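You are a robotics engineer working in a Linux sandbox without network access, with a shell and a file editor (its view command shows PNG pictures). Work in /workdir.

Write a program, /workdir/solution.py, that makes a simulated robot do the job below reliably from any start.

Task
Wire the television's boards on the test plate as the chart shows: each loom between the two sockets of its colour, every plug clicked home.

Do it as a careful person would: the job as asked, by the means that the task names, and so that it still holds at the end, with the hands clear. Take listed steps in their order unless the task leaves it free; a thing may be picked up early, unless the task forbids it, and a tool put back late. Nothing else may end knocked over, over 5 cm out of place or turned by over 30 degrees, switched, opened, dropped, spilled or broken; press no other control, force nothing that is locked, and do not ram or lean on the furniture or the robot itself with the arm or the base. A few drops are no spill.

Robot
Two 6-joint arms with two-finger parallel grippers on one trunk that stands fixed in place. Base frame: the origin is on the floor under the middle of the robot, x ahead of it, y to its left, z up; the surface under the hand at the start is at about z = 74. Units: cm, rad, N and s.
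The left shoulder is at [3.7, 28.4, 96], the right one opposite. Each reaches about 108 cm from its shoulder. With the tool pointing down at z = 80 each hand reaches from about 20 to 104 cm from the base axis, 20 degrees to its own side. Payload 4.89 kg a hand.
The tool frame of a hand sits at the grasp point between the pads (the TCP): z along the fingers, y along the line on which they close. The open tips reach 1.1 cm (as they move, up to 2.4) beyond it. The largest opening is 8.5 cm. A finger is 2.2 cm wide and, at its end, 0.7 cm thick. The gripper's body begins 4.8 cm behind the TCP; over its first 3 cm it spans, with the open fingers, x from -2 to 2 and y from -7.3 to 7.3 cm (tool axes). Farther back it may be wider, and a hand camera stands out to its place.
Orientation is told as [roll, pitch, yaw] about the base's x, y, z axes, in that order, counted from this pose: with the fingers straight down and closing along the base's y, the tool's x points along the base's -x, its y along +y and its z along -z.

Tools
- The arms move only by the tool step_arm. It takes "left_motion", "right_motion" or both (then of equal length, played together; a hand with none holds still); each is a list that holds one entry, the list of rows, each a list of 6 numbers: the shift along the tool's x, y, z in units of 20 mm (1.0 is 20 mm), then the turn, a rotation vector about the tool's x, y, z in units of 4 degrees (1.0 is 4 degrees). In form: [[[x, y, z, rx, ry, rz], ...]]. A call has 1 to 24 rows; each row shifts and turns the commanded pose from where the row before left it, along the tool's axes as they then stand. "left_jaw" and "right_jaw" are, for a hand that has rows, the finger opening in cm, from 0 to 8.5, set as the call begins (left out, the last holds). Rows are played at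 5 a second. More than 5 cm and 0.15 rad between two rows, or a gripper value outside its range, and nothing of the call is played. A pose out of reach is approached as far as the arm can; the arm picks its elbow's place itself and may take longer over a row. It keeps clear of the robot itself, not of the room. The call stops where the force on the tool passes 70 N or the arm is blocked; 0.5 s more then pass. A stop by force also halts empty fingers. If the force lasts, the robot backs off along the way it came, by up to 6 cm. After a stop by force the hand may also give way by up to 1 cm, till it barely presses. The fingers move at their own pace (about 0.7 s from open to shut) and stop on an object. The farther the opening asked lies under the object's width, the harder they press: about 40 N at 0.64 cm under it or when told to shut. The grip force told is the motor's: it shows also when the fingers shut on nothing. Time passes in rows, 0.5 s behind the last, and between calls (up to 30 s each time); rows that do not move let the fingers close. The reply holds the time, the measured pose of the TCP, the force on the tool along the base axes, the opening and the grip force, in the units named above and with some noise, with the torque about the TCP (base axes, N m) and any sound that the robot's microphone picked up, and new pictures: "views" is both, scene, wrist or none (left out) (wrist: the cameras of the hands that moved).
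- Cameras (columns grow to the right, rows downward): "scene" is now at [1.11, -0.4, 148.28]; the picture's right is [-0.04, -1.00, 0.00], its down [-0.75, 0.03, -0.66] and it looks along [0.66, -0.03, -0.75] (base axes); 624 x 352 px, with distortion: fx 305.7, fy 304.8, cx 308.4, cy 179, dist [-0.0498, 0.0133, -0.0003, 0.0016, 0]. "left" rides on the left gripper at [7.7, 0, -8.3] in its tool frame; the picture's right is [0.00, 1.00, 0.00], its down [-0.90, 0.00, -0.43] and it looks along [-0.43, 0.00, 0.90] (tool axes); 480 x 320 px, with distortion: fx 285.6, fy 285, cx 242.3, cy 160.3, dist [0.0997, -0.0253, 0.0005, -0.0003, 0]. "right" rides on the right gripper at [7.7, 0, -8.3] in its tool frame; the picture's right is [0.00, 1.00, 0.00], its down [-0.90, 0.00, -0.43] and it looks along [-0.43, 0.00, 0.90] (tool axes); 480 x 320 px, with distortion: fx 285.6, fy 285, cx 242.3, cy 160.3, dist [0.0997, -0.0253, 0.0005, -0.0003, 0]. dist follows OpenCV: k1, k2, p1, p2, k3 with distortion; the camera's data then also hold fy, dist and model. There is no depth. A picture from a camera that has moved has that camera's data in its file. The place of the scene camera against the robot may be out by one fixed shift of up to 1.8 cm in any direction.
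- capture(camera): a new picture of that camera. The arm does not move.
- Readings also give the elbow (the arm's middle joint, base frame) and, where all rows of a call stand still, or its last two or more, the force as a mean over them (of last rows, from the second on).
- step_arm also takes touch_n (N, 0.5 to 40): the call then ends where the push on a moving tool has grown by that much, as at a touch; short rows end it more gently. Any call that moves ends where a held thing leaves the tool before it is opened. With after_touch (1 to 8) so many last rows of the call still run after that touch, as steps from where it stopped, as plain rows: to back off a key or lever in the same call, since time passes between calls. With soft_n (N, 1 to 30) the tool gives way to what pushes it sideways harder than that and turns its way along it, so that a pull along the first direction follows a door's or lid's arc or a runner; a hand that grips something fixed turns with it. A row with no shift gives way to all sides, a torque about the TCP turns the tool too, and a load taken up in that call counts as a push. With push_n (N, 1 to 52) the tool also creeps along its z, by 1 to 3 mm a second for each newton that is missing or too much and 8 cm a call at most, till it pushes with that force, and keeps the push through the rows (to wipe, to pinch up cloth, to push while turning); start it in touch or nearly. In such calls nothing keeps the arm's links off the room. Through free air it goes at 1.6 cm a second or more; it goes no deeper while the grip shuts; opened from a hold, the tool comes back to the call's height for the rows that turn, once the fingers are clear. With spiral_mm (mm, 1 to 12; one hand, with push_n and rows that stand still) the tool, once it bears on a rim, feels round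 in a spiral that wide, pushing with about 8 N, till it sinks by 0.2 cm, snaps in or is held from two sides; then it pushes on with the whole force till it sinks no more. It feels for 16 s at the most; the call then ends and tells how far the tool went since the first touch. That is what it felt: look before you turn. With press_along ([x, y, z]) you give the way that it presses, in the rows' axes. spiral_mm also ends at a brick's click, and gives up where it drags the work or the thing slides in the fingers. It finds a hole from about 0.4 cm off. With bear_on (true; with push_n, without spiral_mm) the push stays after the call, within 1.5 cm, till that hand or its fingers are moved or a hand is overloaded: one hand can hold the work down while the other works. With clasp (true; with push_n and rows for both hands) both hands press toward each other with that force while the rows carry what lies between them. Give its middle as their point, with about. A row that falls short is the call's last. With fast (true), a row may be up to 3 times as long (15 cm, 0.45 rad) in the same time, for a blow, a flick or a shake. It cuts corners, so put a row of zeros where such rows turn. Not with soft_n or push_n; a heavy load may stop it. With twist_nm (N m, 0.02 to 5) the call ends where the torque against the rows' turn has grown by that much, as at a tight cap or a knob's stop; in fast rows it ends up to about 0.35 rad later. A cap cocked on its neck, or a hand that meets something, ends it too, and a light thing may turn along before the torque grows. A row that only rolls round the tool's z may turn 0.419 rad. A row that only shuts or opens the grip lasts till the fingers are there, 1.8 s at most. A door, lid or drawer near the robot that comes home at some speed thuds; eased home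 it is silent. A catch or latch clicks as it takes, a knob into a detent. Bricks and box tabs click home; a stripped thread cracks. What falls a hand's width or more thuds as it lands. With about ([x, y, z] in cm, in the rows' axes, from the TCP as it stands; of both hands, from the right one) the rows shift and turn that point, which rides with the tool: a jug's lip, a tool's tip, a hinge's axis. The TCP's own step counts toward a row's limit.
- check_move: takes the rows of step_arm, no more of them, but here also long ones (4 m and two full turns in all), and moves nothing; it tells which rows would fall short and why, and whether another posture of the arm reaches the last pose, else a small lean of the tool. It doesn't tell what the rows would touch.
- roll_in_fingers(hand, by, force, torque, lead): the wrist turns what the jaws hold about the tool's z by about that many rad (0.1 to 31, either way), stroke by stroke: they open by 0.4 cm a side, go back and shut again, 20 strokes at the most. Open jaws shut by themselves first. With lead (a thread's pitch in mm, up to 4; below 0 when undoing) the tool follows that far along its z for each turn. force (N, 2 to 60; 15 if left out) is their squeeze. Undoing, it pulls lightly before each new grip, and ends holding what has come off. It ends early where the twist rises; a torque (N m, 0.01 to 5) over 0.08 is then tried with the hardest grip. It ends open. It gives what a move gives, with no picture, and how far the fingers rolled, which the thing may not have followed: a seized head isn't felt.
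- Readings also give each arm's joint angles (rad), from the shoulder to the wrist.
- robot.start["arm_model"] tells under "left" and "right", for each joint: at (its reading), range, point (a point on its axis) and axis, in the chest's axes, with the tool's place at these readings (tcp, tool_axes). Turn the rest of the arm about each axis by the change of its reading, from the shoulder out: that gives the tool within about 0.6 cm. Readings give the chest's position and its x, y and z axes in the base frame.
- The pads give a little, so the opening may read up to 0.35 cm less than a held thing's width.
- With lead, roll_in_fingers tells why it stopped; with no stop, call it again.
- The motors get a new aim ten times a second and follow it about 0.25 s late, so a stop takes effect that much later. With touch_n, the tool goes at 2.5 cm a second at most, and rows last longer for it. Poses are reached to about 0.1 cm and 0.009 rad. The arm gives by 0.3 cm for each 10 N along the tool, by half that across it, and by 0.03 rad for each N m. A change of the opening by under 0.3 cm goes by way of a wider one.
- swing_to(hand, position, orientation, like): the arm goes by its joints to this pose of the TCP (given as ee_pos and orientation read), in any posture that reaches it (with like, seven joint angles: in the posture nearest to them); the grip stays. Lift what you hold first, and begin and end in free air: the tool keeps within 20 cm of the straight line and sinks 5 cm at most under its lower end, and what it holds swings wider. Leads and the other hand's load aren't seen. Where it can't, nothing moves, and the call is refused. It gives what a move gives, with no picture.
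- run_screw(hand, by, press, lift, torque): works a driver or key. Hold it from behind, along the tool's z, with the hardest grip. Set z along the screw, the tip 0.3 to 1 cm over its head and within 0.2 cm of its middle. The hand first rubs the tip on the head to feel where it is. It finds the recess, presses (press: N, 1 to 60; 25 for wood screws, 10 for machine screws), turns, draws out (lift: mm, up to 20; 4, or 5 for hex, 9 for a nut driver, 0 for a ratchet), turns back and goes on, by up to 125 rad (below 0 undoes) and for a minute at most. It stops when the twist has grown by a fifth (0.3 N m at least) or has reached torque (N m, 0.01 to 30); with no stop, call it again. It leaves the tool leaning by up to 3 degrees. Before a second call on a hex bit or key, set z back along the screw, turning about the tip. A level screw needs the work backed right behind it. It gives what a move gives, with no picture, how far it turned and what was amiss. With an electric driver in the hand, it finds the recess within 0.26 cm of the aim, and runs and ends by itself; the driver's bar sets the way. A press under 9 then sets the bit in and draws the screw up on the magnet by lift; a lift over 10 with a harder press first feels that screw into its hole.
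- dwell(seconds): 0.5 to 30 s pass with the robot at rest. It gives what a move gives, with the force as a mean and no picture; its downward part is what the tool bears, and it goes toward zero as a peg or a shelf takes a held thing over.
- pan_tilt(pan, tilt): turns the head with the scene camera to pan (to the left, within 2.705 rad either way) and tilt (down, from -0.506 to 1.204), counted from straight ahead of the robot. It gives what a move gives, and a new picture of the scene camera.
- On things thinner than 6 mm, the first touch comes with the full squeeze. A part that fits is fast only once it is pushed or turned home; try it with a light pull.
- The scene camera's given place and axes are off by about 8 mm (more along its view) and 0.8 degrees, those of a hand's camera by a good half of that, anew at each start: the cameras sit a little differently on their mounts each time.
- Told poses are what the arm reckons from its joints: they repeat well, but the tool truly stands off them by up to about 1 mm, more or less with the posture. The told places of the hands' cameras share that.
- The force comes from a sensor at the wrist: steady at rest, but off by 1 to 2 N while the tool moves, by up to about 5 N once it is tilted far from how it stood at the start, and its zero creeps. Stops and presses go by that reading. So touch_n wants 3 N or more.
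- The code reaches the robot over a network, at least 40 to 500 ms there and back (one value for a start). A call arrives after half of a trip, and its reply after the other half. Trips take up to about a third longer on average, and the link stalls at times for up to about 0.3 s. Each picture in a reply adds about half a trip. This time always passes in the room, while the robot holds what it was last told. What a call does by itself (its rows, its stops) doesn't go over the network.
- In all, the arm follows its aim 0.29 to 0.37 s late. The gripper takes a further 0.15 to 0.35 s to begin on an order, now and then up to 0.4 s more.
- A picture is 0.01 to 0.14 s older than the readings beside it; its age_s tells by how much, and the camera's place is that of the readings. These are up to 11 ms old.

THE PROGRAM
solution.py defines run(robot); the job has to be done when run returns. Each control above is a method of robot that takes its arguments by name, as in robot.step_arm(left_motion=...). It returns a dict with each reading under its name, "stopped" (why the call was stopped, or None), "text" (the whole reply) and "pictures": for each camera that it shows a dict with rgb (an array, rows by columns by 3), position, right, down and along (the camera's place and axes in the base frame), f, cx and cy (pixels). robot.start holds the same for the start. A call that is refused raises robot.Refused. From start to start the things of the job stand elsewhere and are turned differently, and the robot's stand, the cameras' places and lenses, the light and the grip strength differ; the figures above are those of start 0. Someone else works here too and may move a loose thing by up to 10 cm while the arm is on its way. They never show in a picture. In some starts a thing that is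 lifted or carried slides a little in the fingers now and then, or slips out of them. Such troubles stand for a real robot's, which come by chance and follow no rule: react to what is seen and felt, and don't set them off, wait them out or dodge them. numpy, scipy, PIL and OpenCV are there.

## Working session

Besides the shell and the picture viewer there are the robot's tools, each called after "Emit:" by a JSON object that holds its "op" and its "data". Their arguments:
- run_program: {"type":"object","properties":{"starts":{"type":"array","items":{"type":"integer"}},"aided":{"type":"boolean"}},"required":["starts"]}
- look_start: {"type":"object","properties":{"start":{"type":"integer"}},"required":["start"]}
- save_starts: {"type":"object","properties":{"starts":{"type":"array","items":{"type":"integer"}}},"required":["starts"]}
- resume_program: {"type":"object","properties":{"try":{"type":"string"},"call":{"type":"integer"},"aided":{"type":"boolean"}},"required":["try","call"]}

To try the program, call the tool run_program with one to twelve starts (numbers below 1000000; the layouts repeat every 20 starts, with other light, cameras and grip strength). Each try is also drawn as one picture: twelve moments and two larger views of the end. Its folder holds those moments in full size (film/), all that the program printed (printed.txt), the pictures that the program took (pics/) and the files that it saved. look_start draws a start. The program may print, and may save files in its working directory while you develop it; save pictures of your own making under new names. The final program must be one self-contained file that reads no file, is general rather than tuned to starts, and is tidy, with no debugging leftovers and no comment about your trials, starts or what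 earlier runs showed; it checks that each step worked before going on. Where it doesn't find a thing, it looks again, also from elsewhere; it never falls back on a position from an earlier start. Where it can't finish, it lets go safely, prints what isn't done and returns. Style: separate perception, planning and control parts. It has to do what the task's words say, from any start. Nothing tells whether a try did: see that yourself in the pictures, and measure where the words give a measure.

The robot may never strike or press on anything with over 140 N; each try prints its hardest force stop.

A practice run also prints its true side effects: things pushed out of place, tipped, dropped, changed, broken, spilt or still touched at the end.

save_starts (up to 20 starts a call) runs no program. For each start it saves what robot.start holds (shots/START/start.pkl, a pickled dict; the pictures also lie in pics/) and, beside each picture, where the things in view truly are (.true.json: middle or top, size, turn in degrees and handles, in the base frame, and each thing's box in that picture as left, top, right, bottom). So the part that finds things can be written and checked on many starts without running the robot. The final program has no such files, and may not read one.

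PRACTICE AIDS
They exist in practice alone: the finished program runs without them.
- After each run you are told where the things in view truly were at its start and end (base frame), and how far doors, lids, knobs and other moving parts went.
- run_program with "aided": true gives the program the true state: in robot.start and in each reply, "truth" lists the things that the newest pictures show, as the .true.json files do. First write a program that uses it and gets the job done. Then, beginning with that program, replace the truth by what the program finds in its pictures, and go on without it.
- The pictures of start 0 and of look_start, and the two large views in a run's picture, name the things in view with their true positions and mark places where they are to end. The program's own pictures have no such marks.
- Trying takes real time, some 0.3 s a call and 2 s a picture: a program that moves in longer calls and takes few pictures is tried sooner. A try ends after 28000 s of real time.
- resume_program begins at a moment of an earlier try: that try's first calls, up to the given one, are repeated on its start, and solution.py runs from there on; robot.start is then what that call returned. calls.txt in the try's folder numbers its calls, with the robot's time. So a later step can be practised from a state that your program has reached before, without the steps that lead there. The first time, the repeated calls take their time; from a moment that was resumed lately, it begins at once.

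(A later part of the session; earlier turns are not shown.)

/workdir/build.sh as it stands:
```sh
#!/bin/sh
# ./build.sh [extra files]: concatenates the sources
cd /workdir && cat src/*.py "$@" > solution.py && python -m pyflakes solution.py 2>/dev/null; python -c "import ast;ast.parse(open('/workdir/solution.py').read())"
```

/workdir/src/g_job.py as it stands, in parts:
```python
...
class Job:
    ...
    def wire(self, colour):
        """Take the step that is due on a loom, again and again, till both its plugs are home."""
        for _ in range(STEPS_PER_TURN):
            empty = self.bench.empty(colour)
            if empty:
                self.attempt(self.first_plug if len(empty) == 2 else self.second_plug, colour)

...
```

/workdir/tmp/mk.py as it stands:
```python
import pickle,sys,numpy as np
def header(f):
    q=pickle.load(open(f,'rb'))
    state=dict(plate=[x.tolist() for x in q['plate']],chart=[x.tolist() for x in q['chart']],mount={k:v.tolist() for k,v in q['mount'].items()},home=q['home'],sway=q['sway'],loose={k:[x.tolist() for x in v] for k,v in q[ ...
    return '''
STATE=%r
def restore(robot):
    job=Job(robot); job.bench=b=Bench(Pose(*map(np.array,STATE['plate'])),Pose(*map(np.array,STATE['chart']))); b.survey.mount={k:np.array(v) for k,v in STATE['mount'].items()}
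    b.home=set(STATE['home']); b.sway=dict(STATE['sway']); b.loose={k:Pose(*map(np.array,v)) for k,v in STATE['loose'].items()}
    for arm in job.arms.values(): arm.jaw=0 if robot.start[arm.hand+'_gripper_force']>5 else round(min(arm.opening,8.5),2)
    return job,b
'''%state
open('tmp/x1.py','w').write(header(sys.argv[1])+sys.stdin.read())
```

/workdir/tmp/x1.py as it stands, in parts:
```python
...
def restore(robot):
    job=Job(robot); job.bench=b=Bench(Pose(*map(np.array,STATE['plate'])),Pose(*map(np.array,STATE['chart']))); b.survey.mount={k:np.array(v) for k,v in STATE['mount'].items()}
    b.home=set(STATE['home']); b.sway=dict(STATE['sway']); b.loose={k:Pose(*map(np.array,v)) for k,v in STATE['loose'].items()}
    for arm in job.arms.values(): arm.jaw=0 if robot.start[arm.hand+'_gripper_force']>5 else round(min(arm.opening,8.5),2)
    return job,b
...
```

```bash
cd /workdir && cat src/a_head.py src/f_arm.py; ls runs/063_start80 | head -80; sed -n 80,110p runs/063_start80/calls.txt | cut -c1-200
```

```text
"""Wire the television's boards: five looms, ten plugs, each clicked into a socket of its colour.

The plugs lie flat and the sockets face up, so a plug is taken by its narrow sides with the
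hand leaning over its lead, turned tongue-down and pressed home.  The loom's other plug is
stood on its tongue on the way, and is then fetched from there.

Parts: the workpieces' shapes, PERCEPTION, PLANNING, CONTROL, THE JOB.  Units: cm, rad, N.
"""
import contextlib
import functools
import itertools
import math
from dataclasses import dataclass, replace

import cv2
import numpy as np
from scipy.optimize import least_squares
from scipy.spatial import cKDTree
from scipy.spatial.transform import Rotation

X, Y, Z = np.eye(3)
HANDS = ("left", "right")
TABLE_Z = 74.0

# The test plate in its own frame: origin on the table under its middle, axes as on the chart.
PLATE_HALF = (11.8, 19.0)
PLATE_TOP, BOARD_Z = 0.5, 1.45
GREEN_BOARDS = ((-11.0, -0.6, -18.3, 2.1), (1.3, 7.0, -4.5, 3.4), (0.9, 9.9, -18.5, -13.7))
BROWN_BOARDS = ((-11.0, 4.9, 4.8, 18.2), (1.8, 7.1, -12.1, -6.1))
# The plate itself and what stands on it, as x from, x to, y from, y to, top.
PLATE_PARTS = (
    (-PLATE_HALF[0], PLATE_HALF[0], -PLATE_HALF[1], PLATE_HALF[1], PLATE_TOP),
    *((*board, BOARD_Z) for board in GREEN_BOARDS + BROWN_BOARDS),
    (8.1, 10.5, -4.2, 18.2, BOARD_Z), (8.9, 10.0, -2.0, 9.2, 1.8),              # backlight strip, its lamps
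    (-3.0, -1.0, -13.2, -9.9, 2.25), (-8.3, -6.0, -6.6, -4.3, 1.6),             # tuner can, processor
    (1.6, 3.9, 13.0, 17.0, 3.2), (-4.1, -0.8, 12.9, 16.4, 3.5),                 # heat sink, transformer
    (-8.2, -6.2, 14.5, 16.5, 3.9), (-8.3, -7.3, 12.5, 13.5, 2.6), (-3.7, -2.7, 8.6, 11.1, 2.6),  # capacitors
    (7.6, 11.2, -12.7, -6.1, 2.1), (7.9, 9.2, -18.2, -14.4, 2.4),               # loudspeaker, keys
)
# Middles of the socket mouths.  The looms are wired in this order.
SOCKETS = {
    "blue": ((5.0, -0.5, 2.67), (-2.5, -5.5, 2.67)),
    "green": ((5.5, -9.0, 2.67), (-7.5, -10.5, 2.67)),
    "orange": ((4.5, -16.0, 2.67), (-5.0, -15.8, 2.67)),
    "yellow": ((9.4, 14.0, 2.67), (1.2, 8.0, 2.67)),
    "red": ((-7.5, 8.0, 2.67), (-7.5, -0.5, 2.67)),
}
SOCKET_HALF_THICK, SOCKET_WALL = 0.7, 0.2

# The chart leans back from its foot.
CHART_HALF_WIDTH, CHART_LENGTH, CHART_LEAN = 21.0, 29.7, math.radians(25)
CLOTH_COLOUR = "orange"

# A plug in its own frame: x out of its broad face, y across its width, z towards the tongue.
PLUG_WIDTH = {"orange": 2.1, "green": 1.5, "blue": 2.8, "yellow": 1.8, "red": 2.4}
PLUG_HALF_THICK = 0.5
PLUG_BACK, PLUG_FRONT, PLUG_TIP = -1.35, 0.65, 1.35
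LEAD_RADIUS, LEAD_LENGTH = 0.2, 26.0


def unit(v):
    v = np.asarray(v, float)
    return v / np.linalg.norm(v)


def turn(rotvec):
    return Rotation.from_rotvec(rotvec).as_matrix()


def rotvec_of(matrix):
    return Rotation.from_matrix(matrix).as_rotvec()


@dataclass(frozen=True)
class Pose:
    """A frame: its origin p and the matrix R whose columns are its axes."""
    p: np.ndarray
    R: np.ndarray

    def __matmul__(self, other):
        return Pose(self.p + self.R @ other.p, self.R @ other.R)

    def inverse(self):
        return Pose(-self.R.T @ self.p, self.R.T)

    def apply(self, points):
        return np.asarray(points, float) @ self.R.T + self.p

    def local(self, points):
        return (np.asarray(points, float) - self.p) @ self.R

    def shifted(self, by):
        return Pose(self.p + by, self.R)

    def nudged(self, twist):
        """Shifted by twist[:3] and turned by twist[3:], both in its own axes."""
        return self @ Pose(np.asarray(twist[:3], float), turn(twist[3:]))

    def towards(self, other, share):
        spin = turn(share * rotvec_of(self.R.T @ other.R))
        return Pose(self.p + share * (other.p - self.p), self.R @ spin)

    def gap(self, other):
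        """Distance and angle to another pose."""
        return (float(np.linalg.norm(other.p - self.p)),
                float(np.linalg.norm(rotvec_of(self.R.T @ other.R))))


# =============================================================================================
# CONTROL
# =============================================================================================

class Trouble(Exception):
    """A step did not work."""


class OutOfReach(Trouble):
    """The arm has gone as far as it can."""


def rows_from(start, poses):
    """The rows of step_arm that lead from `start` through the poses."""
    steps = (a.inverse() @ b for a, b in zip([start] + poses, poses))
    return [[float(v) for v in (*step.p / 2, *np.degrees(rotvec_of(step.R)) / 4)] for step in steps]


class Arm:
    """One arm.  It keeps its commanded pose and, to be able to go back, the trail of earlier ones."""

    def __init__(self, robot, hand, readings):
        self.robot, self.hand, self.readings = robot, hand, readings
        self.side = 1 if hand == "left" else -1
        self.aim, self.jaw, self.trail = self.pose, WIDE_OPEN, []
        self.heard, self.held_width = [], None

    @property
    def pose(self):
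        spin = Rotation.from_euler("xyz", self.readings[self.hand + "_orientation"]).as_matrix()
        return Pose(np.array(self.readings[self.hand + "_ee_pos"], float), spin @ TOOL_DOWN)

    @property
    def opening(self):
        return self.readings[self.hand + "_grip_width"]

    @property
    def winding(self):
        """How far the tool is rolled about its z from the middle of the wrist's range."""
        return -self.side * self.readings[self.hand + "_joint angles"][-1]

    def reaches(self, poses):
        """Whether the arm can go through these poses, in straight lines from where it is."""
        try:
            reply = self.robot.check_move(**{self.hand + "_motion": [rows_from(self.aim, list(poses))]})
        except self.robot.Refused:
            return False
        return "short" not in reply["text"]

    def play(self, poses, jaw=None, rest=0, **feel):
        """Play poses, one a row, then `rest` still rows.  Returns why it stopped early, or None."""
        poses = list(poses)
        poses += [poses[-1] if poses else self.aim] * rest
        for first in range(0, len(poses), 24):
            part = poses[first:first + 24]
            order = {self.hand + "_motion": [rows_from(self.aim, part)], **feel}
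            if jaw is not None:
                order[self.hand + "_jaw"] = self.jaw = float(jaw)
                self.held_width = None
            try:
                reply = self.robot.step_arm(**order)
            except self.robot.Refused as refusal:
                raise Trouble(f"the {self.hand} arm refused a move: {refusal}")
            self.readings.update(reply)
            self.heard += [line for line in reply["text"].splitlines() if "heard" in line]
            stopped = reply["stopped"] or ("out of reach" if "out of reach" in reply["text"] else None)
            self.aim = self.pose if stopped or "push_n" in feel else part[-1]
            if self.held_width and self.opening < self.held_width - 0.2:
                self.held_width, stopped = None, "what it held has slipped"
            if stopped:
                return stopped
        return None

    def go(self, waypoints, step=3.0, angle=0.12, **options):
        """Straight from waypoint to waypoint; anything that stops the arm is Trouble."""
        poses = [self.aim]
        for waypoint in waypoints:
            poses += between(poses[-1], waypoint, step, angle)
        stopped = self.play(poses[1:], **options)
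        if stopped:
            self.trail += poses[:1 + min(range(len(poses)), key=lambda k: sum(poses[k].gap(self.aim)))]
            raise (OutOfReach if stopped == "out of reach" else Trouble)(f"the {self.hand} arm was stopped: {stopped}")
        self.trail += poses[:-1]

    def go_towards(self, waypoints, **options):
        """As near to each waypoint in turn as the arm reaches."""
        for waypoint in waypoints:
            with contextlib.suppress(OutOfReach):
                self.go([waypoint], **options)

    def retrace(self, higher):
        """Back along the trail, so much higher, leaving out stretches that are out of reach."""
        trail = [pose.shifted(higher * Z) for pose in reversed(self.trail)]
        for first in range(0, len(trail), 6):
            with contextlib.suppress(OutOfReach):
                self.go(trail[first:first + 6], step=2.0)
        self.trail = []

    def creep_to(self, goal):
        """Slowly to a pose, or till the tool touches something.  Returns whether it touched."""
        return bool(self.play(between(self.aim, goal, 0.3), touch_n=6))

    def set_jaw(self, jaw):
        self.play([], jaw=jaw, rest=6)

    def grip(self, width):
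        """Shut the fingers on a thing of this width; from here on a slip stops the arm."""
        self.set_jaw(0)
        self.trail = []
        if not -0.25 < self.opening - width < (0.12 if width > 1 else 0.4):
            raise Trouble(f"the fingers shut to {self.opening:.2f} cm on a width of {width:.2f} cm")
        self.held_width = self.opening

    def press_down(self, spiral_mm):
        """Feel for the hole under the held thing and press it in.  Returns whether it clicked."""
        before = len(self.heard)
        self.play([], rest=5, push_n=22, spiral_mm=spiral_mm, press_along=[float(v) for v in self.aim.R.T @ -Z])
        return any("snap" in sound or "click" in sound for sound in self.heard[before:])

    def picture(self):
        return self.robot.capture(camera=self.hand)["pictures"][self.hand]


calls.txt
film
film.png
log.txt
p005_find_bench.pkl
p008_find_bench.pkl
p010_find_bench.pkl
p012_find_bench.pkl
p014_find_bench.pkl
p018_find_bench.pkl
p020_find_bench.pkl
p022_find_bench.pkl
p024_find_bench.pkl
p027_look_over.pkl
p031_b_first_plug.pkl
p042_b_plug_in.pkl
p049_b_look_closely.pkl
p052_b_look_closely.pkl
p055_b_second_plug.pkl
p062_b_plug_in.pkl
p070_look_over.pkl
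p074_g_first_plug.pkl
p085_g_plug_in.pkl
p094_g_look_closely.pkl
p097_g_look_closely.pkl
p100_g_second_plug.pkl
p103_g_look_closely.pkl
p106_g_look_closely.pkl
p109_g_look_closely.pkl
p112_g_second_plug.pkl
p120_g_plug_in.pkl
p128_look_over.pkl
p135_o_look_closely.pkl
p138_o_look_closely.pkl
p150_o_look_closely.pkl
p153_o_look_closely.pkl
p165_look_over.pkl
p169_o_first_plug.pkl
p180_o_plug_in.pkl
p189_o_look_closely.pkl
p192_o_look_closely.pkl
p195_o_second_plug.pkl
p202_o_plug_in.pkl
p212_look_over.pkl
p216_y_first_plug.pkl
p227_y_plug_in.pkl
p234_y_look_closely.pkl
p237_y_look_closely.pkl
p240_y_second_plug.pkl
p247_y_plug_in.pkl
p255_look_over.pkl
p259_r_first_plug.pkl
p270_r_plug_in.pkl
p277_r_look_closely.pkl
p280_r_look_closely.pkl
p283_r_second_plug.pkl
p290_r_plug_in.pkl
p298_inspect.pkl
p301_inspect.pkl
p306_inspect.pkl
p309_inspect.pkl
pics
printed.txt
solution.py
80 161.7 s step_arm
81 167.2 s step_arm
82 169.1 s step_arm
83 174.4 s step_arm
84 175.8 s step_arm
85 175.9 s capture
86 177.6 s step_arm
87 182.0 s step_arm
88 184.4 s step_arm
89 185.6 s step_arm
90 187.3 s step_arm
91 189.3 s step_arm
92 189.4 s check_move
93 191.6 s step_arm
94 191.7 s capture
95 191.9 s check_move
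96 194.9 s step_arm
97 195.0 s capture
98 197.6 s check_move
99 202.5 s step_arm
100 202.7 s capture
101 203.1 s check_move
102 207.1 s step_arm
103 207.2 s capture
104 207.4 s check_move
105 210.3 s step_arm
106 210.5 s capture
107 211.9 s check_move
108 214.5 s step_arm
109 214.6 s capture
110 220.4 s check_move
```

```bash
cd /workdir && python3 tmp/mk.py runs/063_start80/p094_g_look_closely.pkl <<'E'
def _run(robot):
    job,b=restore(robot); job.wire('green')
E
./build.sh dev.py tmp/x1.py; cat runs/063_start80/printed.txt; grep -n -A25 '^\[91\]' runs/063_start80/log.txt | cut -c1-220
```

```text
green: the second plug is no longer where it was
All five looms are wired.
34:[91] second_plug green
35:[91] look_closely right green [78.99 -33.23 75.32]
36-   look_closely -> [P([4.43 -21.94 1.54] a[0.24 -0.48 -0.84] n[-0.88 0.27 -0.40]) [. .]]
37-   refine 0.52 by [-0.04 0.01 0.09] [1.00 0 -3.00] P([4.49 -21.98 1.48] a[0.23 -0.49 -0.84] n[-0.89 0.24 -0.38]) truth []
38-   TROUBLE in second_plug the second plug is no longer where it was
39-[100] let_go
40-[100] second_plug green
41-[100] look_closely right green [77.92 -32.97 75.51]
42-   look_closely -> [P([9.62 -23.61 0.90] a[0.65 -0.53 -0.55] n[-0.43 0.34 -0.84]) [. . .]]
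43-   refine 0.67 by [0.01 0.03 -0.01] [0 0 0] P([9.63 -23.57 0.89] a[0.65 -0.53 -0.54] n[-0.43 0.34 -0.84]) truth []
44-[113] close_on right P([9.63 -23.57 0.89] a[0.65 -0.53 -0.54] n[0.43 -0.34 0.84]) G(slant62 at[0.25 0 0.01] play0.65 c0.06)
45-   opening 1.51 off [0.04 -0.03 -0.06]
46-[118] plug_in right green 1 G(slant62 at[0.25 0 0.01] play0.65 c0.06)
47-   refine 0.50 by [0 0.02 -0.14] [1.00 0 0] P([-7.43 -10.53 5.98] a[0 -0.01 -1.00] n[-1.00 0.01 0]) truth []
48-   press (4,) True went [-0.16 0.04 -0.95] force [-0.40 1.40 3.10] opening 1.48
49-   way_out 2 [-5.32 -0.06 2.37] tool z [0.51 0.01 -0.86]
50-[125] first_plug orange
51-[128] untangle right orange
52-   untangle -> False
53-      [129] check: right hand would fall short: row 3 (row 3: joint 3 at its end (1 is at the shoulder); short by 0.8 cm and 0.0 rad; another posture of the arm reaches the last p
54-      [130] check: right hand would fall short: row 3 (row 3: joint 3 at its end (1 is at the shoulder); short by 0.8 cm and 0.0 rad; another posture of the arm reaches the last p
55-   plan_first P([12.95 -28.01 0.50] a[-0.25 0.97 0] n[0 0 1.00]) twin [0 -4.57 -0.02] (0, -8.8) None
56-[130] lay_ready right orange [P([12.95 -28.01 0.50] a[-0.25 0.97 0] n[0 0 1.00]) P([8.53 -29.16 0.50] a[-0.22 0.97 0] n[0 0 1.00])] [0 -8.80]
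57-      [131] check: right hand would fall short: row 3, 4 (row 3: joint 3 at its end (1 is at the shoulder); short by 3.4 cm and 0.0 rad; another posture of the arm reaches the las
58-[132] look_closely right orange [82.01 -40.19 74.47]
59-   look_closely -> [P([8.53 -29.17 0.50] a[-0.25 0.97 0] n[0 0 1.00]) [. .]]
60-[138] shift_plug 2
```

Emit:
{"op": "resume_program", "data": {"try": "063_start80", "call": 91}}

```text
start 80: the program ran to its end; ended at 229 s after 21 calls; force stops 0; side effects: none; picture: runs/067_start80/film.png
truly, at the start (base frame, cm): red loom middle [61.7, 23.3, 74.3]; red plug middle [61.9, 14.7, 74.5], turned -59.0 degrees; red plug middle [66.3, 16.0, 74.5], turned -121.0 degrees; yellow loom middle [75.0, 21.7, 74.3]; yellow plug middle [74.2, 13.1, 74.5], turned 69.0 degrees; yellow plug middle [78.7, 13.9, 74.5], turned 116.0 degrees; blue loom middle [70.9, -42.6, 74.3]; blue plug middle [68.6, -34.3, 74.5], turned 84.0 degrees; blue plug middle [73.2, -34.3, 74.5], turned 102.0 degrees; green loom middle [60.2, -30.0, 75.0]; green plug middle [53.9, -24.5, 74.5], turned 149.0 degrees; green plug middle [57.7, -21.9, 74.5], turned 164.0 degrees; orange loom middle [86.3, -47.6, 74.3]; orange plug middle [82.0, -40.2, 74.5], turned 26.0 degrees; orange plug middle [86.4, -39.0, 74.5], turned -101.0 degrees
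truly, at the end (base frame, cm): red loom middle [61.7, 23.3, 74.3]; red plug middle [61.9, 14.7, 74.5], turned -59.0 degrees; red plug middle [66.3, 16.0, 74.5], turned -121.0 degrees; yellow loom middle [75.0, 21.7, 74.3]; yellow plug middle [74.2, 13.1, 74.5], turned 69.0 degrees; yellow plug middle [78.7, 13.9, 74.5], turned 116.0 degrees; blue loom middle [74.3, -12.0, 84.5]; blue plug middle [78.5, -11.5, 77.2], turned 179.0 degrees; blue plug middle [71.0, -16.5, 77.2], turned -180.0 degrees; green loom middle [72.6, -21.6, 84.6]; green plug middle [66.0, -21.5, 77.3], turned -178.0 degrees; green plug middle [79.0, -20.0, 77.2], turned -180.0 degrees; orange loom middle [86.3, -47.6, 74.3]; orange plug middle [82.0, -40.2, 74.5], turned 26.0 degrees; orange plug middle [86.4, -39.0, 74.5], turned -101.0 degrees; wiring chart middle [101.7, -21.3, 87.3], turned -91.0 degrees
```

```bash
cd /workdir && cat runs/067_start80/printed.txt; cut -c1-220 runs/067_start80/log.txt; ls runs/067_start80; cat tmp/pm.py
```

```text
[0] second_plug green
[0] look_closely right green [78.99 -33.23 75.32]
   look_closely -> [P([4.43 -21.98 1.51] a[0.24 -0.47 -0.85] n[0.87 -0.28 0.40]) [. .]]
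   refine 0.64 by [0.13 -0.11 0.28] [2.00 3.00 -7.00] P([4.66 -22.06 1.29] a[0.30 -0.46 -0.84] n[0.91 -0.14 0.40]) truth []
[10] close_on right P([4.69 -21.96 1.26] a[0.35 -0.27 -0.90] n[-0.91 0.14 -0.40]) G(slant70 at[0.25 0 -0.11] play0.50 c0.19)
   opening 1.56 off [0.02 -0.01 0.09]
[14] plug_in right green 1 G(slant70 at[0.25 0 -0.11] play0.50 c0.19)
   refine 0.61 by [0 -0.02 -0.10] [-1.00 0 0] P([-7.51 -10.49 5.96] a[0 0.03 -1.00] n[-1.00 0 0]) truth []
   press (4,) True went [-0.06 0.03 -1.00] force [0.50 1.80 3.30] opening 1.51
   way_out 2 [-4.91 0.09 3.14] tool z [0.37 -0.02 -0.93]
real time 56 s
calls.txt
film
film.png
log.txt
p003_g_look_closely.pkl
p006_g_look_closely.pkl
p009_g_second_plug.pkl
p016_g_plug_in.pkl
pics
printed.txt
solution.py
import sys,cv2,numpy as np,pickle
out,sc,cols=sys.argv[1],float(sys.argv[2]),int(sys.argv[3])
ims=[np.ascontiguousarray(pickle.load(open(f,'rb'))['rgb'][...,::-1]) for f in sys.argv[4:]]
ims=[cv2.resize(i,(int(480*sc),int(320*sc)),interpolation=cv2.INTER_CUBIC if sc>=1 else cv2.INTER_AREA) for i in ims]
for i,f in zip(ims,sys.argv[4:]): cv2.putText(i,f.split('/')[-1][:-4],(4,14),0,0.5,(0,255,255),1)
while len(ims)%cols: ims.append(ims[0]*0)
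cv2.imwrite(out,np.vstack([np.hstack(ims[i:i+cols]) for i in range(0,len(ims),cols)]))
```

```bash
cd /workdir && python3 tmp/pm.py tmp/m.png 1.3 2 runs/063_start80/p097_g_look_closely.pkl runs/063_start80/p100_g_second_plug.pkl runs/067_start80/p006_g_look_closely.pkl runs/067_start80/p009_g_second_plug.pkl
```

```text
(no output)
```

View /workdir/tmp/m.png

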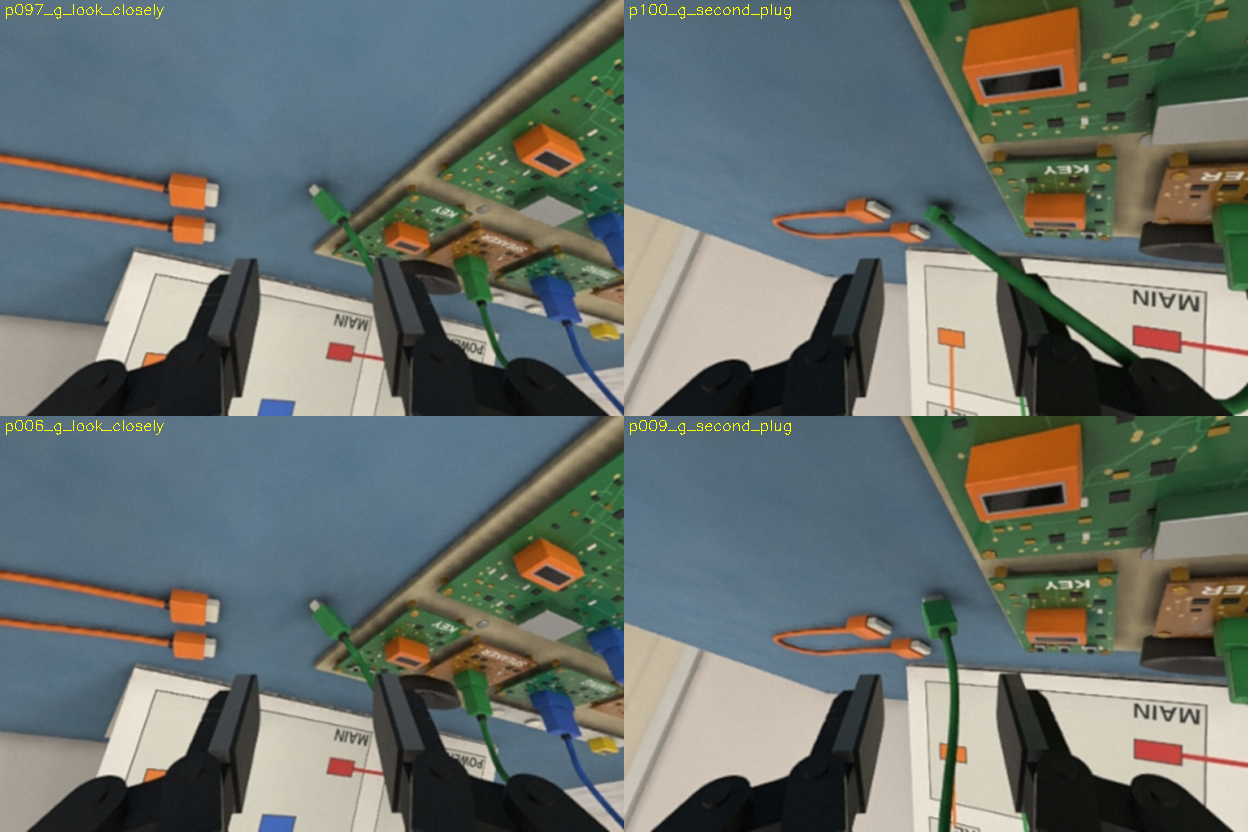

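```bash
cd /workdir && ./build.sh && cp solution.py final_v8.py && rm -rf src_v8 && cp -r src src_v8 && grep -c "pickle\|open(" solution.py; wc -l solution.py; awk 'length>120' solution.py | wc -l
```

```text
0
1857 solution.py
0
```

Emit:
{"op": "run_program", "data": {"starts": [160,161,162,163,164,165,166,167,168,169,170,171]}}

```text
start 160: the program ran to its end; ended at 619 s after 299 calls; force stops 0; side effects: none; picture: runs/068_start160/film.png
truly, at the start (base frame, cm): red loom middle [61.7, 23.3, 74.3]; red plug middle [61.9, 14.7, 74.5], turned -59.0 degrees; red plug middle [66.3, 16.0, 74.5], turned -121.0 degrees; yellow loom middle [75.0, 21.7, 74.3]; yellow plug middle [74.2, 13.1, 74.5], turned 69.0 degrees; yellow plug middle [78.7, 13.9, 74.5], turned 116.0 degrees; blue loom middle [70.9, -42.6, 74.3]; blue plug middle [68.6, -34.3, 74.5], turned 84.0 degrees; blue plug middle [73.2, -34.3, 74.5], turned 102.0 degrees; green loom middle [60.2, -30.0, 75.0]; green plug middle [53.9, -24.5, 74.5], turned 149.0 degrees; green plug middle [57.7, -21.9, 74.5], turned 164.0 degrees; orange loom middle [86.3, -47.6, 74.3]; orange plug middle [82.0, -40.2, 74.5], turned 26.0 degrees; orange plug middle [86.4, -39.0, 74.5], turned -101.0 degrees
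truly, at the end (base frame, cm): red loom middle [66.5, -7.8, 85.3]; red plug middle [66.0, -3.0, 77.2], turned -179.0 degrees; red plug middle [66.0, -11.5, 77.3], turned -179.0 degrees; yellow loom middle [78.3, 1.6, 84.6]; yellow plug middle [74.7, -3.0, 77.2], turned -178.0 degrees; yellow plug middle [82.9, 3.0, 77.2], turned -179.0 degrees; blue loom middle [74.2, -11.9, 84.4]; blue plug middle [78.5, -11.5, 77.2], turned -180.0 degrees; blue plug middle [71.0, -16.5, 77.2], turned 180.0 degrees; green loom middle [72.6, -21.6, 84.6]; green plug middle [66.1, -21.5, 77.3], turned 179.0 degrees; green plug middle [79.0, -20.0, 77.2], turned 180.0 degrees; orange loom middle [73.5, -28.6, 84.8]; orange plug middle [68.5, -26.8, 77.2], turned 180.0 degrees; orange plug middle [78.0, -27.0, 77.2], turned -179.0 degrees
All five looms are wired.

start 161: the program ran to its end; ended at 580 s after 295 calls; force stops 0; side effects: none; picture: runs/068_start161/film.png
truly, at the start (base frame, cm): red loom middle [61.8, 37.7, 74.3]; red plug middle [58.2, 29.9, 74.5], turned -85.0 degrees; red plug middle [62.8, 29.2, 74.5], turned -148.0 degrees; yellow loom middle [75.7, 35.4, 74.3]; yellow plug middle [73.7, 27.1, 74.5], turned 60.0 degrees; yellow plug middle [78.2, 27.2, 74.5], turned 108.0 degrees; blue loom middle [73.8, -30.8, 74.3]; blue plug middle [72.2, -22.4, 74.5], turned 79.0 degrees; blue plug middle [76.8, -22.7, 74.5], turned 97.0 degrees; green loom middle [66.1, -29.6, 74.3]; green plug middle [62.1, -22.1, 74.5], turned -59.0 degrees; green plug middle [66.6, -21.0, 74.5], turned -91.0 degrees; orange loom middle [87.9, -27.1, 74.3]; orange plug middle [81.5, -21.4, 74.5], turned 45.0 degrees; orange plug middle [85.3, -18.9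, 74.5], turned -82.0 degrees
truly, at the end (base frame, cm): red loom middle [66.3, 7.3, 85.4]; red plug middle [66.0, 12.0, 77.3], turned -179.0 degrees; red plug middle [66.0, 3.5, 77.2], turned -179.0 degrees; yellow loom middle [78.2, 16.5, 84.6]; yellow plug middle [74.7, 12.0, 77.2], turned -180.0 degrees; yellow plug middle [82.9, 18.0, 77.3], turned 179.0 degrees; blue loom middle [74.2, 3.0, 84.5]; blue plug middle [78.5, 3.5, 77.3], turned 180.0 degrees; blue plug middle [71.0, -1.5, 77.3], turned -179.0 degrees; green loom middle [72.7, -7.1, 84.7]; green plug middle [66.0, -6.5, 77.2], turned 180.0 degrees; green plug middle [78.9, -5.0, 77.3], turned 180.0 degrees; orange loom middle [73.6, -13.6, 84.8]; orange plug middle [68.5, -11.8, 77.2], turned 180.0 degrees; orange plug middle [78.0, -12.0, 77.2], turned 179.0 degrees
All five looms are wired.

start 162: the program ran to its end; ended at 494 s after 260 calls; force stops 0; side effects: none; picture: runs/068_start162/film.png
truly, at the start (base frame, cm): red loom middle [53.5, 41.5, 74.3]; red plug middle [55.5, 33.1, 74.5], turned -47.0 degrees; red plug middle [59.5, 35.4, 74.5], turned -109.0 degrees; yellow loom middle [77.6, 41.1, 74.3]; yellow plug middle [73.3, 33.7, 74.5], turned 44.0 degrees; yellow plug middle [77.8, 32.6, 74.5], turned 92.0 degrees; blue loom middle [72.9, -21.6, 74.3]; blue plug middle [71.1, -13.2, 74.5], turned 80.0 degrees; blue plug middle [75.7, -13.4, 74.5], turned 99.0 degrees; green loom middle [52.3, -18.6, 74.3]; green plug middle [51.9, -10.0, 74.5], turned -85.0 degrees; green plug middle [56.4, -11.1, 74.5], turned -117.0 degrees; orange loom middle [85.2, -26.0, 74.3]; orange plug middle [81.7, -18.1, 74.5], turned 20.0 degrees; orange plug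 middle [86.3, -17.5, 74.5], turned -107.0 degrees
truly, at the end (base frame, cm): red loom middle [66.6, 12.2, 85.3]; red plug middle [66.0, 17.0, 77.3], turned -180.0 degrees; red plug middle [66.0, 8.5, 77.2], turned -179.0 degrees; yellow loom middle [78.4, 21.4, 84.6]; yellow plug middle [74.7, 17.0, 77.3], turned -178.0 degrees; yellow plug middle [82.9, 23.0, 77.2], turned 180.0 degrees; blue loom middle [74.2, 8.1, 84.4]; blue plug middle [78.5, 8.5, 77.2], turned 180.0 degrees; blue plug middle [71.0, 3.5, 77.2], turned -179.0 degrees; green loom middle [72.9, -2.2, 84.6]; green plug middle [66.0, -1.5, 77.3], turned 179.0 degrees; green plug middle [79.0, 0.0, 77.3], turned 178.0 degrees; orange loom middle [73.6, -8.6, 84.8]; orange plug middle [68.5, -6.8, 77.2], turned -179.0 degrees; orange plug middle [78.0, -7.0, 77.2], turned -179.0 degrees
All five looms are wired.

start 163: the program ran to its end; ended at 622 s after 311 calls; force stops 0; side effects: none; picture: runs/068_start163/film.png
truly, at the start (base frame, cm): red loom middle [58.5, 35.0, 74.3]; red plug middle [55.3, 27.0, 74.5], turned -82.0 degrees; red plug middle [59.8, 26.5, 74.5], turned -145.0 degrees; yellow loom middle [76.2, 41.4, 74.3]; yellow plug middle [72.5, 33.7, 74.5], turned 48.0 degrees; yellow plug middle [77.0, 32.9, 74.5], turned 96.0 degrees; blue loom middle [68.7, -27.5, 74.3]; blue plug middle [66.0, -19.4, 74.5], turned 86.0 degrees; blue plug middle [70.6, -19.1, 74.5], turned 105.0 degrees; green loom middle [55.1, -15.6, 74.3]; green plug middle [51.7, -7.8, 74.5], turned -63.0 degrees; green plug middle [56.3, -7.1, 74.5], turned -95.0 degrees; orange loom middle [92.4, -29.6, 74.3]; orange plug middle [86.7, -23.2, 74.5], turned 37.0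 degrees; orange plug middle [90.8, -21.2, 74.5], turned -90.0 degrees
truly, at the end (base frame, cm): red loom middle [66.4, 7.3, 85.3]; red plug middle [66.0, 12.0, 77.2], turned -179.0 degrees; red plug middle [66.0, 3.5, 77.2], turned 180.0 degrees; yellow loom middle [78.3, 16.5, 84.6]; yellow plug middle [74.7, 12.0, 77.2], turned 180.0 degrees; yellow plug middle [82.9, 18.0, 77.2], turned -180.0 degrees; blue loom middle [74.2, 3.0, 84.5]; blue plug middle [78.5, 3.5, 77.2], turned 179.0 degrees; blue plug middle [71.0, -1.5, 77.2], turned -180.0 degrees; green loom middle [72.9, -7.3, 84.6]; green plug middle [66.0, -6.5, 77.2], turned 179.0 degrees; green plug middle [79.0, -5.0, 77.2], turned 180.0 degrees; orange loom middle [73.5, -13.6, 84.8]; orange plug middle [68.5, -11.8, 77.2], turned -179.0 degrees; orange plug middle [78.0, -12.0, 77.3], turned 179.0 degrees
All five looms are wired.

start 164: the program ran to its end; ended at 523 s after 259 calls; force stops 0; side effects: none; picture: runs/068_start164/film.png
truly, at the start (base frame, cm): red loom middle [50.8, 38.1, 74.3]; red plug middle [50.4, 29.5, 74.5], turned -63.0 degrees; red plug middle [54.9, 30.5, 74.5], turned -126.0 degrees; yellow loom middle [68.3, 35.6, 74.3]; yellow plug middle [67.2, 27.1, 74.5], turned 66.0 degrees; yellow plug middle [71.7, 27.7, 74.5], turned 114.0 degrees; blue loom middle [63.1, -30.2, 74.3]; blue plug middle [60.8, -21.9, 74.5], turned 83.0 degrees; blue plug middle [65.4, -22.0, 74.5], turned 102.0 degrees; green loom middle [45.6, -27.0, 74.3]; green plug middle [44.3, -18.5, 74.5], turned -79.0 degrees; green plug middle [48.9, -19.1, 74.5], turned -111.0 degrees; orange loom middle [72.3, -29.9, 74.3]; orange plug middle [71.0,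 -21.4, 74.5], turned 5.0 degrees; orange plug middle [75.6, -22.0, 74.5], turned -122.0 degrees; wiring chart middle [88.7, 9.1, 87.3], turned -94.0 degrees
truly, at the end (base frame, cm): red loom middle [56.5, 7.3, 85.3]; red plug middle [56.0, 12.0, 77.2], turned -179.0 degrees; red plug middle [56.0, 3.5, 77.2], turned -179.0 degrees; yellow loom middle [68.3, 16.4, 84.6]; yellow plug middle [64.7, 12.0, 77.3], turned -178.0 degrees; yellow plug middle [72.9, 18.0, 77.3], turned 179.0 degrees; blue loom middle [64.4, 2.9, 84.6]; blue plug middle [68.5, 3.5, 77.2], turned -179.0 degrees; blue plug middle [61.0, -1.5, 77.3], turned -179.0 degrees; green loom middle [62.9, -7.3, 84.6]; green plug middle [56.0, -6.5, 77.3], turned -179.0 degrees; green plug middle [69.0, -5.0, 77.3], turned -180.0 degrees; orange loom middle [63.6, -13.7, 84.8]; orange plug middle [58.5, -11.8, 77.2], turned -178.0 degrees; orange plug middle [68.0, -12.0, 77.3], turned -179.0 degrees; screen cloth middle [75.9, 57.8, 75.3], its own corners [[64.1, 47.4, 74.1], [85.2, 47.4, 74.1], [86.9, 67.1, 74.4], [65.1, 67.6, 74.2]], 43% lying open
All five looms are wired.

start 165: the program ran to its end; ended at 493 s after 260 calls; force stops 0; side effects: none; picture: runs/068_start165/film.png
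truly, at the start (base frame, cm): red loom middle [54.1, 38.7, 74.3]; red plug middle [50.5, 30.9, 74.5], turned -85.0 degrees; red plug middle [55.0, 30.2, 74.5], turned -148.0 degrees; yellow loom middle [62.1, 34.5, 74.3]; yellow plug middle [59.1, 26.5, 74.5], turned 53.0 degrees; yellow plug middle [63.7, 26.1, 74.5], turned 101.0 degrees; blue loom middle [61.9, -29.6, 74.3]; blue plug middle [60.3, -21.2, 74.5], turned 79.0 degrees; blue plug middle [64.9, -21.5, 74.5], turned 97.0 degrees; green loom middle [47.3, -23.6, 74.3]; green plug middle [40.5, -18.4, 74.5], turned -35.0 degrees; green plug middle [44.1, -15.6, 74.5], turned -66.0 degrees; orange loom middle [75.7, -26.3, 74.3]; orange plug middle [73.6, -18.0, 74.5], turned 9.0 degrees; orange plug middle [78.2, -18.1, 74.5], turned -118.0 degrees; wiring chart middle [89.0, 10.8, 87.3], turned -88.0 degrees
truly, at the end (base frame, cm): red loom middle [56.3, 7.2, 85.4]; red plug middle [56.0, 12.0, 77.2], turned -180.0 degrees; red plug middle [56.0, 3.4, 77.3], turned -180.0 degrees; yellow loom middle [68.2, 16.6, 84.6]; yellow plug middle [64.7, 12.0, 77.3], turned 178.0 degrees; yellow plug middle [72.9, 18.0, 77.3], turned -180.0 degrees; blue loom middle [64.3, 3.0, 84.5]; blue plug middle [68.5, 3.5, 77.3], turned 180.0 degrees; blue plug middle [61.0, -1.5, 77.3], turned -179.0 degrees; green loom middle [63.0, -7.2, 84.7]; green plug middle [56.0, -6.5, 77.3], turned 179.0 degrees; green plug middle [69.0, -5.0, 77.3], turned 179.0 degrees; orange loom middle [63.6, -13.6, 84.8]; orange plug middle [58.5, -11.8, 77.2], turned 179.0 degrees; orange plug middle [68.0, -12.0, 77.2], turned -180.0 degrees; screen cloth middle [75.9, 57.8, 75.3], its own corners [[64.1, 47.4, 74.1], [85.2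, 47.4, 74.1], [86.9, 67.1, 74.4], [65.1, 67.6, 74.2]], 43% lying open
All five looms are wired.

start 166: the program ran to its end; ended at 615 s after 294 calls; force stops 0; side effects: none; picture: runs/068_start166/film.png
truly, at the start (base frame, cm): red loom middle [53.0, 30.4, 74.3]; red plug middle [51.0, 22.0, 74.5], turned -74.0 degrees; red plug middle [55.6, 22.2, 74.5], turned -136.0 degrees; yellow loom middle [77.3, 32.1, 74.3]; yellow plug middle [72.4, 25.0, 74.5], turned 39.0 degrees; yellow plug middle [76.8, 23.5, 74.5], turned 87.0 degrees; blue loom middle [66.6, -31.9, 74.3]; blue plug middle [64.4, -23.6, 74.5], turned 82.0 degrees; blue plug middle [69.0, -23.6, 74.5], turned 101.0 degrees; green loom middle [49.0, -25.6, 74.3]; green plug middle [48.6, -17.0, 74.5], turned -85.0 degrees; green plug middle [53.1, -18.0, 74.5], turned -117.0 degrees; orange loom middle [83.0, -34.5, 74.3]; orange plug middle [80.5, -26.3, 74.5], turned 12.0 degrees; orange plug middle [85.2, -26.2, 74.5], turned -115.0 degrees
truly, at the end (base frame, cm): red loom middle [61.4, 2.2, 85.3]; red plug middle [61.0, 7.0, 77.2], turned -179.0 degrees; red plug middle [61.0, -1.5, 77.3], turned 180.0 degrees; yellow loom middle [73.1, 11.3, 84.7]; yellow plug middle [69.7, 7.0, 77.3], turned -179.0 degrees; yellow plug middle [77.8, 13.0, 77.3], turned -180.0 degrees; blue loom middle [69.2, -2.0, 84.5]; blue plug middle [73.5, -1.5, 77.2], turned 179.0 degrees; blue plug middle [66.0, -6.5, 77.3], turned -180.0 degrees; green loom middle [68.0, -12.3, 84.6]; green plug middle [61.0, -11.5, 77.3], turned -180.0 degrees; green plug middle [74.0, -10.0, 77.2], turned 179.0 degrees; orange loom middle [68.6, -18.6, 84.8]; orange plug middle [63.5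, -16.8, 77.2], turned 179.0 degrees; orange plug middle [73.0, -17.0, 77.2], turned 180.0 degrees
All five looms are wired.

start 167: the program ran to its end; ended at 657 s after 336 calls; force stops 0; side effects: none; picture: runs/068_start167/film.png
truly, at the start (base frame, cm): red loom middle [62.4, 31.9, 74.3]; red plug middle [61.9, 23.4, 74.5], turned -63.0 degrees; red plug middle [66.4, 24.4, 74.5], turned -126.0 degrees; yellow loom middle [80.8, 31.2, 74.3]; yellow plug middle [76.4, 23.9, 74.5], turned 43.0 degrees; yellow plug middle [80.8, 22.6, 74.5], turned 91.0 degrees; blue loom middle [80.0, -35.5, 74.3]; blue plug middle [75.3, -28.4, 74.5], turned 102.0 degrees; blue plug middle [79.6, -26.9, 74.5], turned 120.0 degrees; green loom middle [63.5, -21.9, 74.3]; green plug middle [57.5, -15.8, 74.5], turned -43.0 degrees; green plug middle [61.5, -13.6, 74.5], turned -75.0 degrees; orange loom middle [91.9, -33.6, 74.3]; orange plug middle [92.6, -25.0, 74.5], turned -9.0 degrees; orange plug middle [96.9, -26.6, 74.5], turned -136.0 degrees
truly, at the end (base frame, cm): red loom middle [71.6, 2.4, 85.4]; red plug middle [71.1, 7.0, 77.3], turned 179.0 degrees; red plug middle [71.0, -1.5, 77.3], turned -179.0 degrees; yellow loom middle [83.3, 11.5, 84.6]; yellow plug middle [79.7, 7.0, 77.2], turned -180.0 degrees; yellow plug middle [87.9, 13.0, 77.2], turned 180.0 degrees; blue loom middle [79.2, -2.3, 84.6]; blue plug middle [83.5, -1.5, 77.3], turned 180.0 degrees; blue plug middle [76.0, -6.5, 77.2], turned -179.0 degrees; green loom middle [77.7, -12.0, 84.7]; green plug middle [71.0, -11.5, 77.3], turned 180.0 degrees; green plug middle [83.9, -10.0, 77.3], turned 179.0 degrees; orange loom middle [78.5, -18.5, 84.9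]; orange plug middle [73.5, -16.8, 77.2], turned 180.0 degrees; orange plug middle [83.0, -17.0, 77.2], turned 179.0 degrees
orange: the right arm was stopped: what it held has slipped
All five looms are wired.

start 168: the program ran to its end; ended at 586 s after 309 calls; force stops 0; side effects: none; picture: runs/068_start168/film.png
truly, at the start (base frame, cm): red loom middle [41.2, 37.2, 74.3]; red plug middle [42.2, 28.6, 74.5], turned -53.0 degrees; red plug middle [46.5, 30.4, 74.5], turned -116.0 degrees; yellow loom middle [68.8, 37.4, 74.3]; yellow plug middle [63.3, 30.8, 74.5], turned 34.0 degrees; yellow plug middle [67.5, 28.9, 74.5], turned 82.0 degrees; blue loom middle [57.3, -29.9, 74.3]; blue plug middle [57.1, -21.3, 74.5], turned 69.0 degrees; blue plug middle [61.5, -22.5, 74.5], turned 88.0 degrees; green loom middle [34.6, -22.2, 74.3]; green plug middle [36.5, -13.8, 74.5], turned -99.0 degrees; green plug middle [40.5, -16.0, 74.5], turned -131.0 degrees; orange loom middle [70.9, -28.4, 74.3]; orange plug middle [66.5, -21.0, 74.5], turned 27.0 degrees; orange plug middle [70.9, -19.8, 74.5], turned -100.0 degrees; wiring chart middle [85.1, 14.2, 87.3], turned -96.0 degrees
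truly, at the end (base frame, cm): red loom middle [51.5, 7.2, 85.3]; red plug middle [51.0, 12.0, 77.2], turned -179.0 degrees; red plug middle [51.0, 3.5, 77.2], turned 180.0 degrees; yellow loom middle [63.6, 16.3, 84.7]; yellow plug middle [59.7, 12.0, 77.2], turned -180.0 degrees; yellow plug middle [67.9, 18.0, 77.3], turned -179.0 degrees; blue loom middle [59.1, 2.9, 84.5]; blue plug middle [63.5, 3.5, 77.3], turned 180.0 degrees; blue plug middle [56.0, -1.5, 77.3], turned -180.0 degrees; green loom middle [58.0, -7.3, 84.6]; green plug middle [51.0, -6.5, 77.3], turned 180.0 degrees; green plug middle [64.0, -5.0, 77.2], turned 180.0 degrees; orange loom middle [58.5, -13.5, 84.9]; orange plug middle [53.5, -11.8, 77.2], turned -179.0 degrees; orange plug middle [63.0, -12.0, 77.3], turned -180.0 degrees; screen cloth middle [70.9, 57.8, 75.3], its own corners [[59.1, 47.4, 74.1], [80.2, 47.4, 74.1], [81.9, 67.1, 74.4], [60.1, 67.6, 74.2]], 43% lying open
All five looms are wired.

start 169: the program ran to its end; ended at 510 s after 260 calls; force stops 0; side effects: none; picture: runs/068_start169/film.png
truly, at the start (base frame, cm): red loom middle [52.3, 23.1, 74.3]; red plug middle [45.3, 18.2, 74.5], turned -116.0 degrees; red plug middle [48.8, 15.2, 74.5], turned -178.0 degrees; yellow loom middle [65.1, 27.8, 74.3]; yellow plug middle [65.2, 19.2, 74.5], turned 74.0 degrees; yellow plug middle [69.6, 20.5, 74.5], turned 122.0 degrees; blue loom middle [66.8, -38.2, 74.3]; blue plug middle [62.6, -30.8, 74.5], turned 98.0 degrees; blue plug middle [67.0, -29.6, 74.5], turned 116.0 degrees; green loom middle [48.3, -36.9, 74.3]; green plug middle [49.1, -28.4, 74.5], turned -92.0 degrees; green plug middle [53.4, -30.0, 74.5], turned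 -124.0 degrees; orange loom middle [78.8, -37.0, 74.3]; orange plug middle [76.3, -28.8, 74.5], turned 13.0 degrees; orange plug middle [80.9, -28.6, 74.5], turned -114.0 degrees; wiring chart middle [91.0, -3.4, 87.3], turned -89.0 degrees
truly, at the end (base frame, cm): red loom middle [56.1, -2.7, 85.4]; red plug middle [56.0, 2.0, 77.3], turned -179.0 degrees; red plug middle [56.0, -6.5, 77.2], turned -179.0 degrees; yellow loom middle [68.1, 6.6, 84.5]; yellow plug middle [64.7, 2.0, 77.2], turned -179.0 degrees; yellow plug middle [72.9, 8.0, 77.3], turned -179.0 degrees; blue loom middle [64.3, -7.1, 84.6]; blue plug middle [68.5, -6.5, 77.2], turned 180.0 degrees; blue plug middle [61.0, -11.5, 77.3], turned -179.0 degrees; green loom middle [63.0, -17.3, 84.6]; green plug middle [56.0, -16.5, 77.3], turned -179.0 degrees; green plug middle [69.0, -15.0, 77.3], turned 178.0 degrees; orange loom middle [63.5, -23.5, 84.9]; orange plug middle [58.5, -21.8, 77.2], turned 180.0 degrees; orange plug middle [68.0, -22.0, 77.2], turned 179.0 degrees; screen cloth middle [75.9, 47.8, 75.3], its own corners [[64.1, 37.4, 74.1], [85.2, 37.4, 74.1], [86.9, 57.1, 74.4], [65.1, 57.6, 74.2]], 43% lying open
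All five looms are wired.

start 170: the program ran to its end; ended at 555 s after 258 calls; force stops 0; side effects: none; picture: runs/068_start170/film.png
truly, at the start (base frame, cm): red loom middle [44.7, 17.5, 74.3]; red plug middle [47.1, 9.2, 74.5], turned -44.0 degrees; red plug middle [51.0, 11.6, 74.5], turned -107.0 degrees; yellow loom middle [86.9, 29.9, 74.3]; yellow plug middle [83.3, 22.1, 74.5], turned 49.0 degrees; yellow plug middle [87.8, 21.3, 74.5], turned 97.0 degrees; blue loom middle [67.2, -34.2, 74.3]; blue plug middle [66.6, -25.6, 74.5], turned 72.0 degrees; blue plug middle [71.1, -26.5, 74.5], turned 91.0 degrees; green loom middle [48.1, -27.8, 74.3]; green plug middle [50.2, -19.5, 74.5], turned -101.0 degrees; green plug middle [54.2, -21.8, 74.5], turned -133.0 degrees; orange loom middle [74.3, -33.1, 74.3]; orange plug middle [76.2, -24.8, 74.5], turned -17.0 degrees; orange plug middle [80.3, -26.9, 74.5], turned -144.0 degrees
truly, at the end (base frame, cm): red loom middle [61.4, 2.3, 85.4]; red plug middle [61.0, 7.0, 77.2], turned -179.0 degrees; red plug middle [61.0, -1.5, 77.3], turned 179.0 degrees; yellow loom middle [73.4, 11.1, 84.7]; yellow plug middle [69.7, 7.0, 77.2], turned 180.0 degrees; yellow plug middle [77.9, 13.0, 77.3], turned -179.0 degrees; blue loom middle [69.2, -2.0, 84.5]; blue plug middle [73.5, -1.5, 77.3], turned 180.0 degrees; blue plug middle [66.0, -6.5, 77.2], turned 180.0 degrees; green loom middle [67.9, -12.3, 84.6]; green plug middle [61.0, -11.5, 77.2], turned -178.0 degrees; green plug middle [74.0, -10.0, 77.2], turned 180.0 degrees; orange loom middle [68.5, -18.7, 84.8]; orange plug middle [63.5, -16.8, 77.2], turned 180.0 degrees; orange plug middle [73.0, -17.0,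 77.3], turned -179.0 degrees
All five looms are wired.

start 171: the program ran to its end; ended at 555 s after 259 calls; force stops 0; side effects: none; picture: runs/068_start171/film.png
truly, at the start (base frame, cm): red loom middle [56.8, 27.2, 74.3]; red plug middle [51.1, 20.7, 74.5], turned -102.0 degrees; red plug middle [55.2, 18.7, 74.5], turned -165.0 degrees; yellow loom middle [67.9, 29.5, 74.3]; yellow plug middle [66.3, 21.1, 74.5], turned 63.0 degrees; yellow plug middle [70.9, 21.5, 74.5], turned 111.0 degrees; blue loom middle [67.0, -41.3, 74.3]; blue plug middle [66.1, -32.7, 74.5], turned 74.0 degrees; blue plug middle [70.6, -33.5, 74.5], turned 93.0 degrees; green loom middle [51.5, -38.9, 74.3]; green plug middle [51.3, -30.3, 74.5], turned -86.0 degrees; green plug middle [55.8, -31.5, 74.5], turned -118.0 degrees; orange loom middle [79.4, -40.8, 74.3]; orange plug middle [78.2, -32.3, 74.5], turned 4.0 degrees; orange plug middle [82.7, -32.9, 74.5], turned -123.0 degrees; wiring chart middle [93.8, -5.9, 87.3], turned -90.0 degrees
truly, at the end (base frame, cm): red loom middle [61.3, -2.7, 85.4]; red plug middle [61.0, 2.0, 77.3], turned 180.0 degrees; red plug middle [61.0, -6.5, 77.2], turned 180.0 degrees; yellow loom middle [73.1, 6.5, 84.6]; yellow plug middle [69.7, 2.0, 77.2], turned -179.0 degrees; yellow plug middle [77.8, 8.0, 77.3], turned 180.0 degrees; blue loom middle [69.2, -6.9, 84.4]; blue plug middle [73.5, -6.5, 77.2], turned 180.0 degrees; blue plug middle [66.0, -11.5, 77.3], turned -180.0 degrees; green loom middle [67.9, -17.3, 84.6]; green plug middle [61.0, -16.5, 77.3], turned 179.0 degrees; green plug middle [74.0, -15.0, 77.3], turned 179.0 degrees; orange loom middle [68.7, -23.6, 84.8]; orange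 plug middle [63.5, -21.8, 77.3], turned -180.0 degrees; orange plug middle [73.0, -22.0, 77.3], turned 180.0 degrees
All five looms are wired.
```

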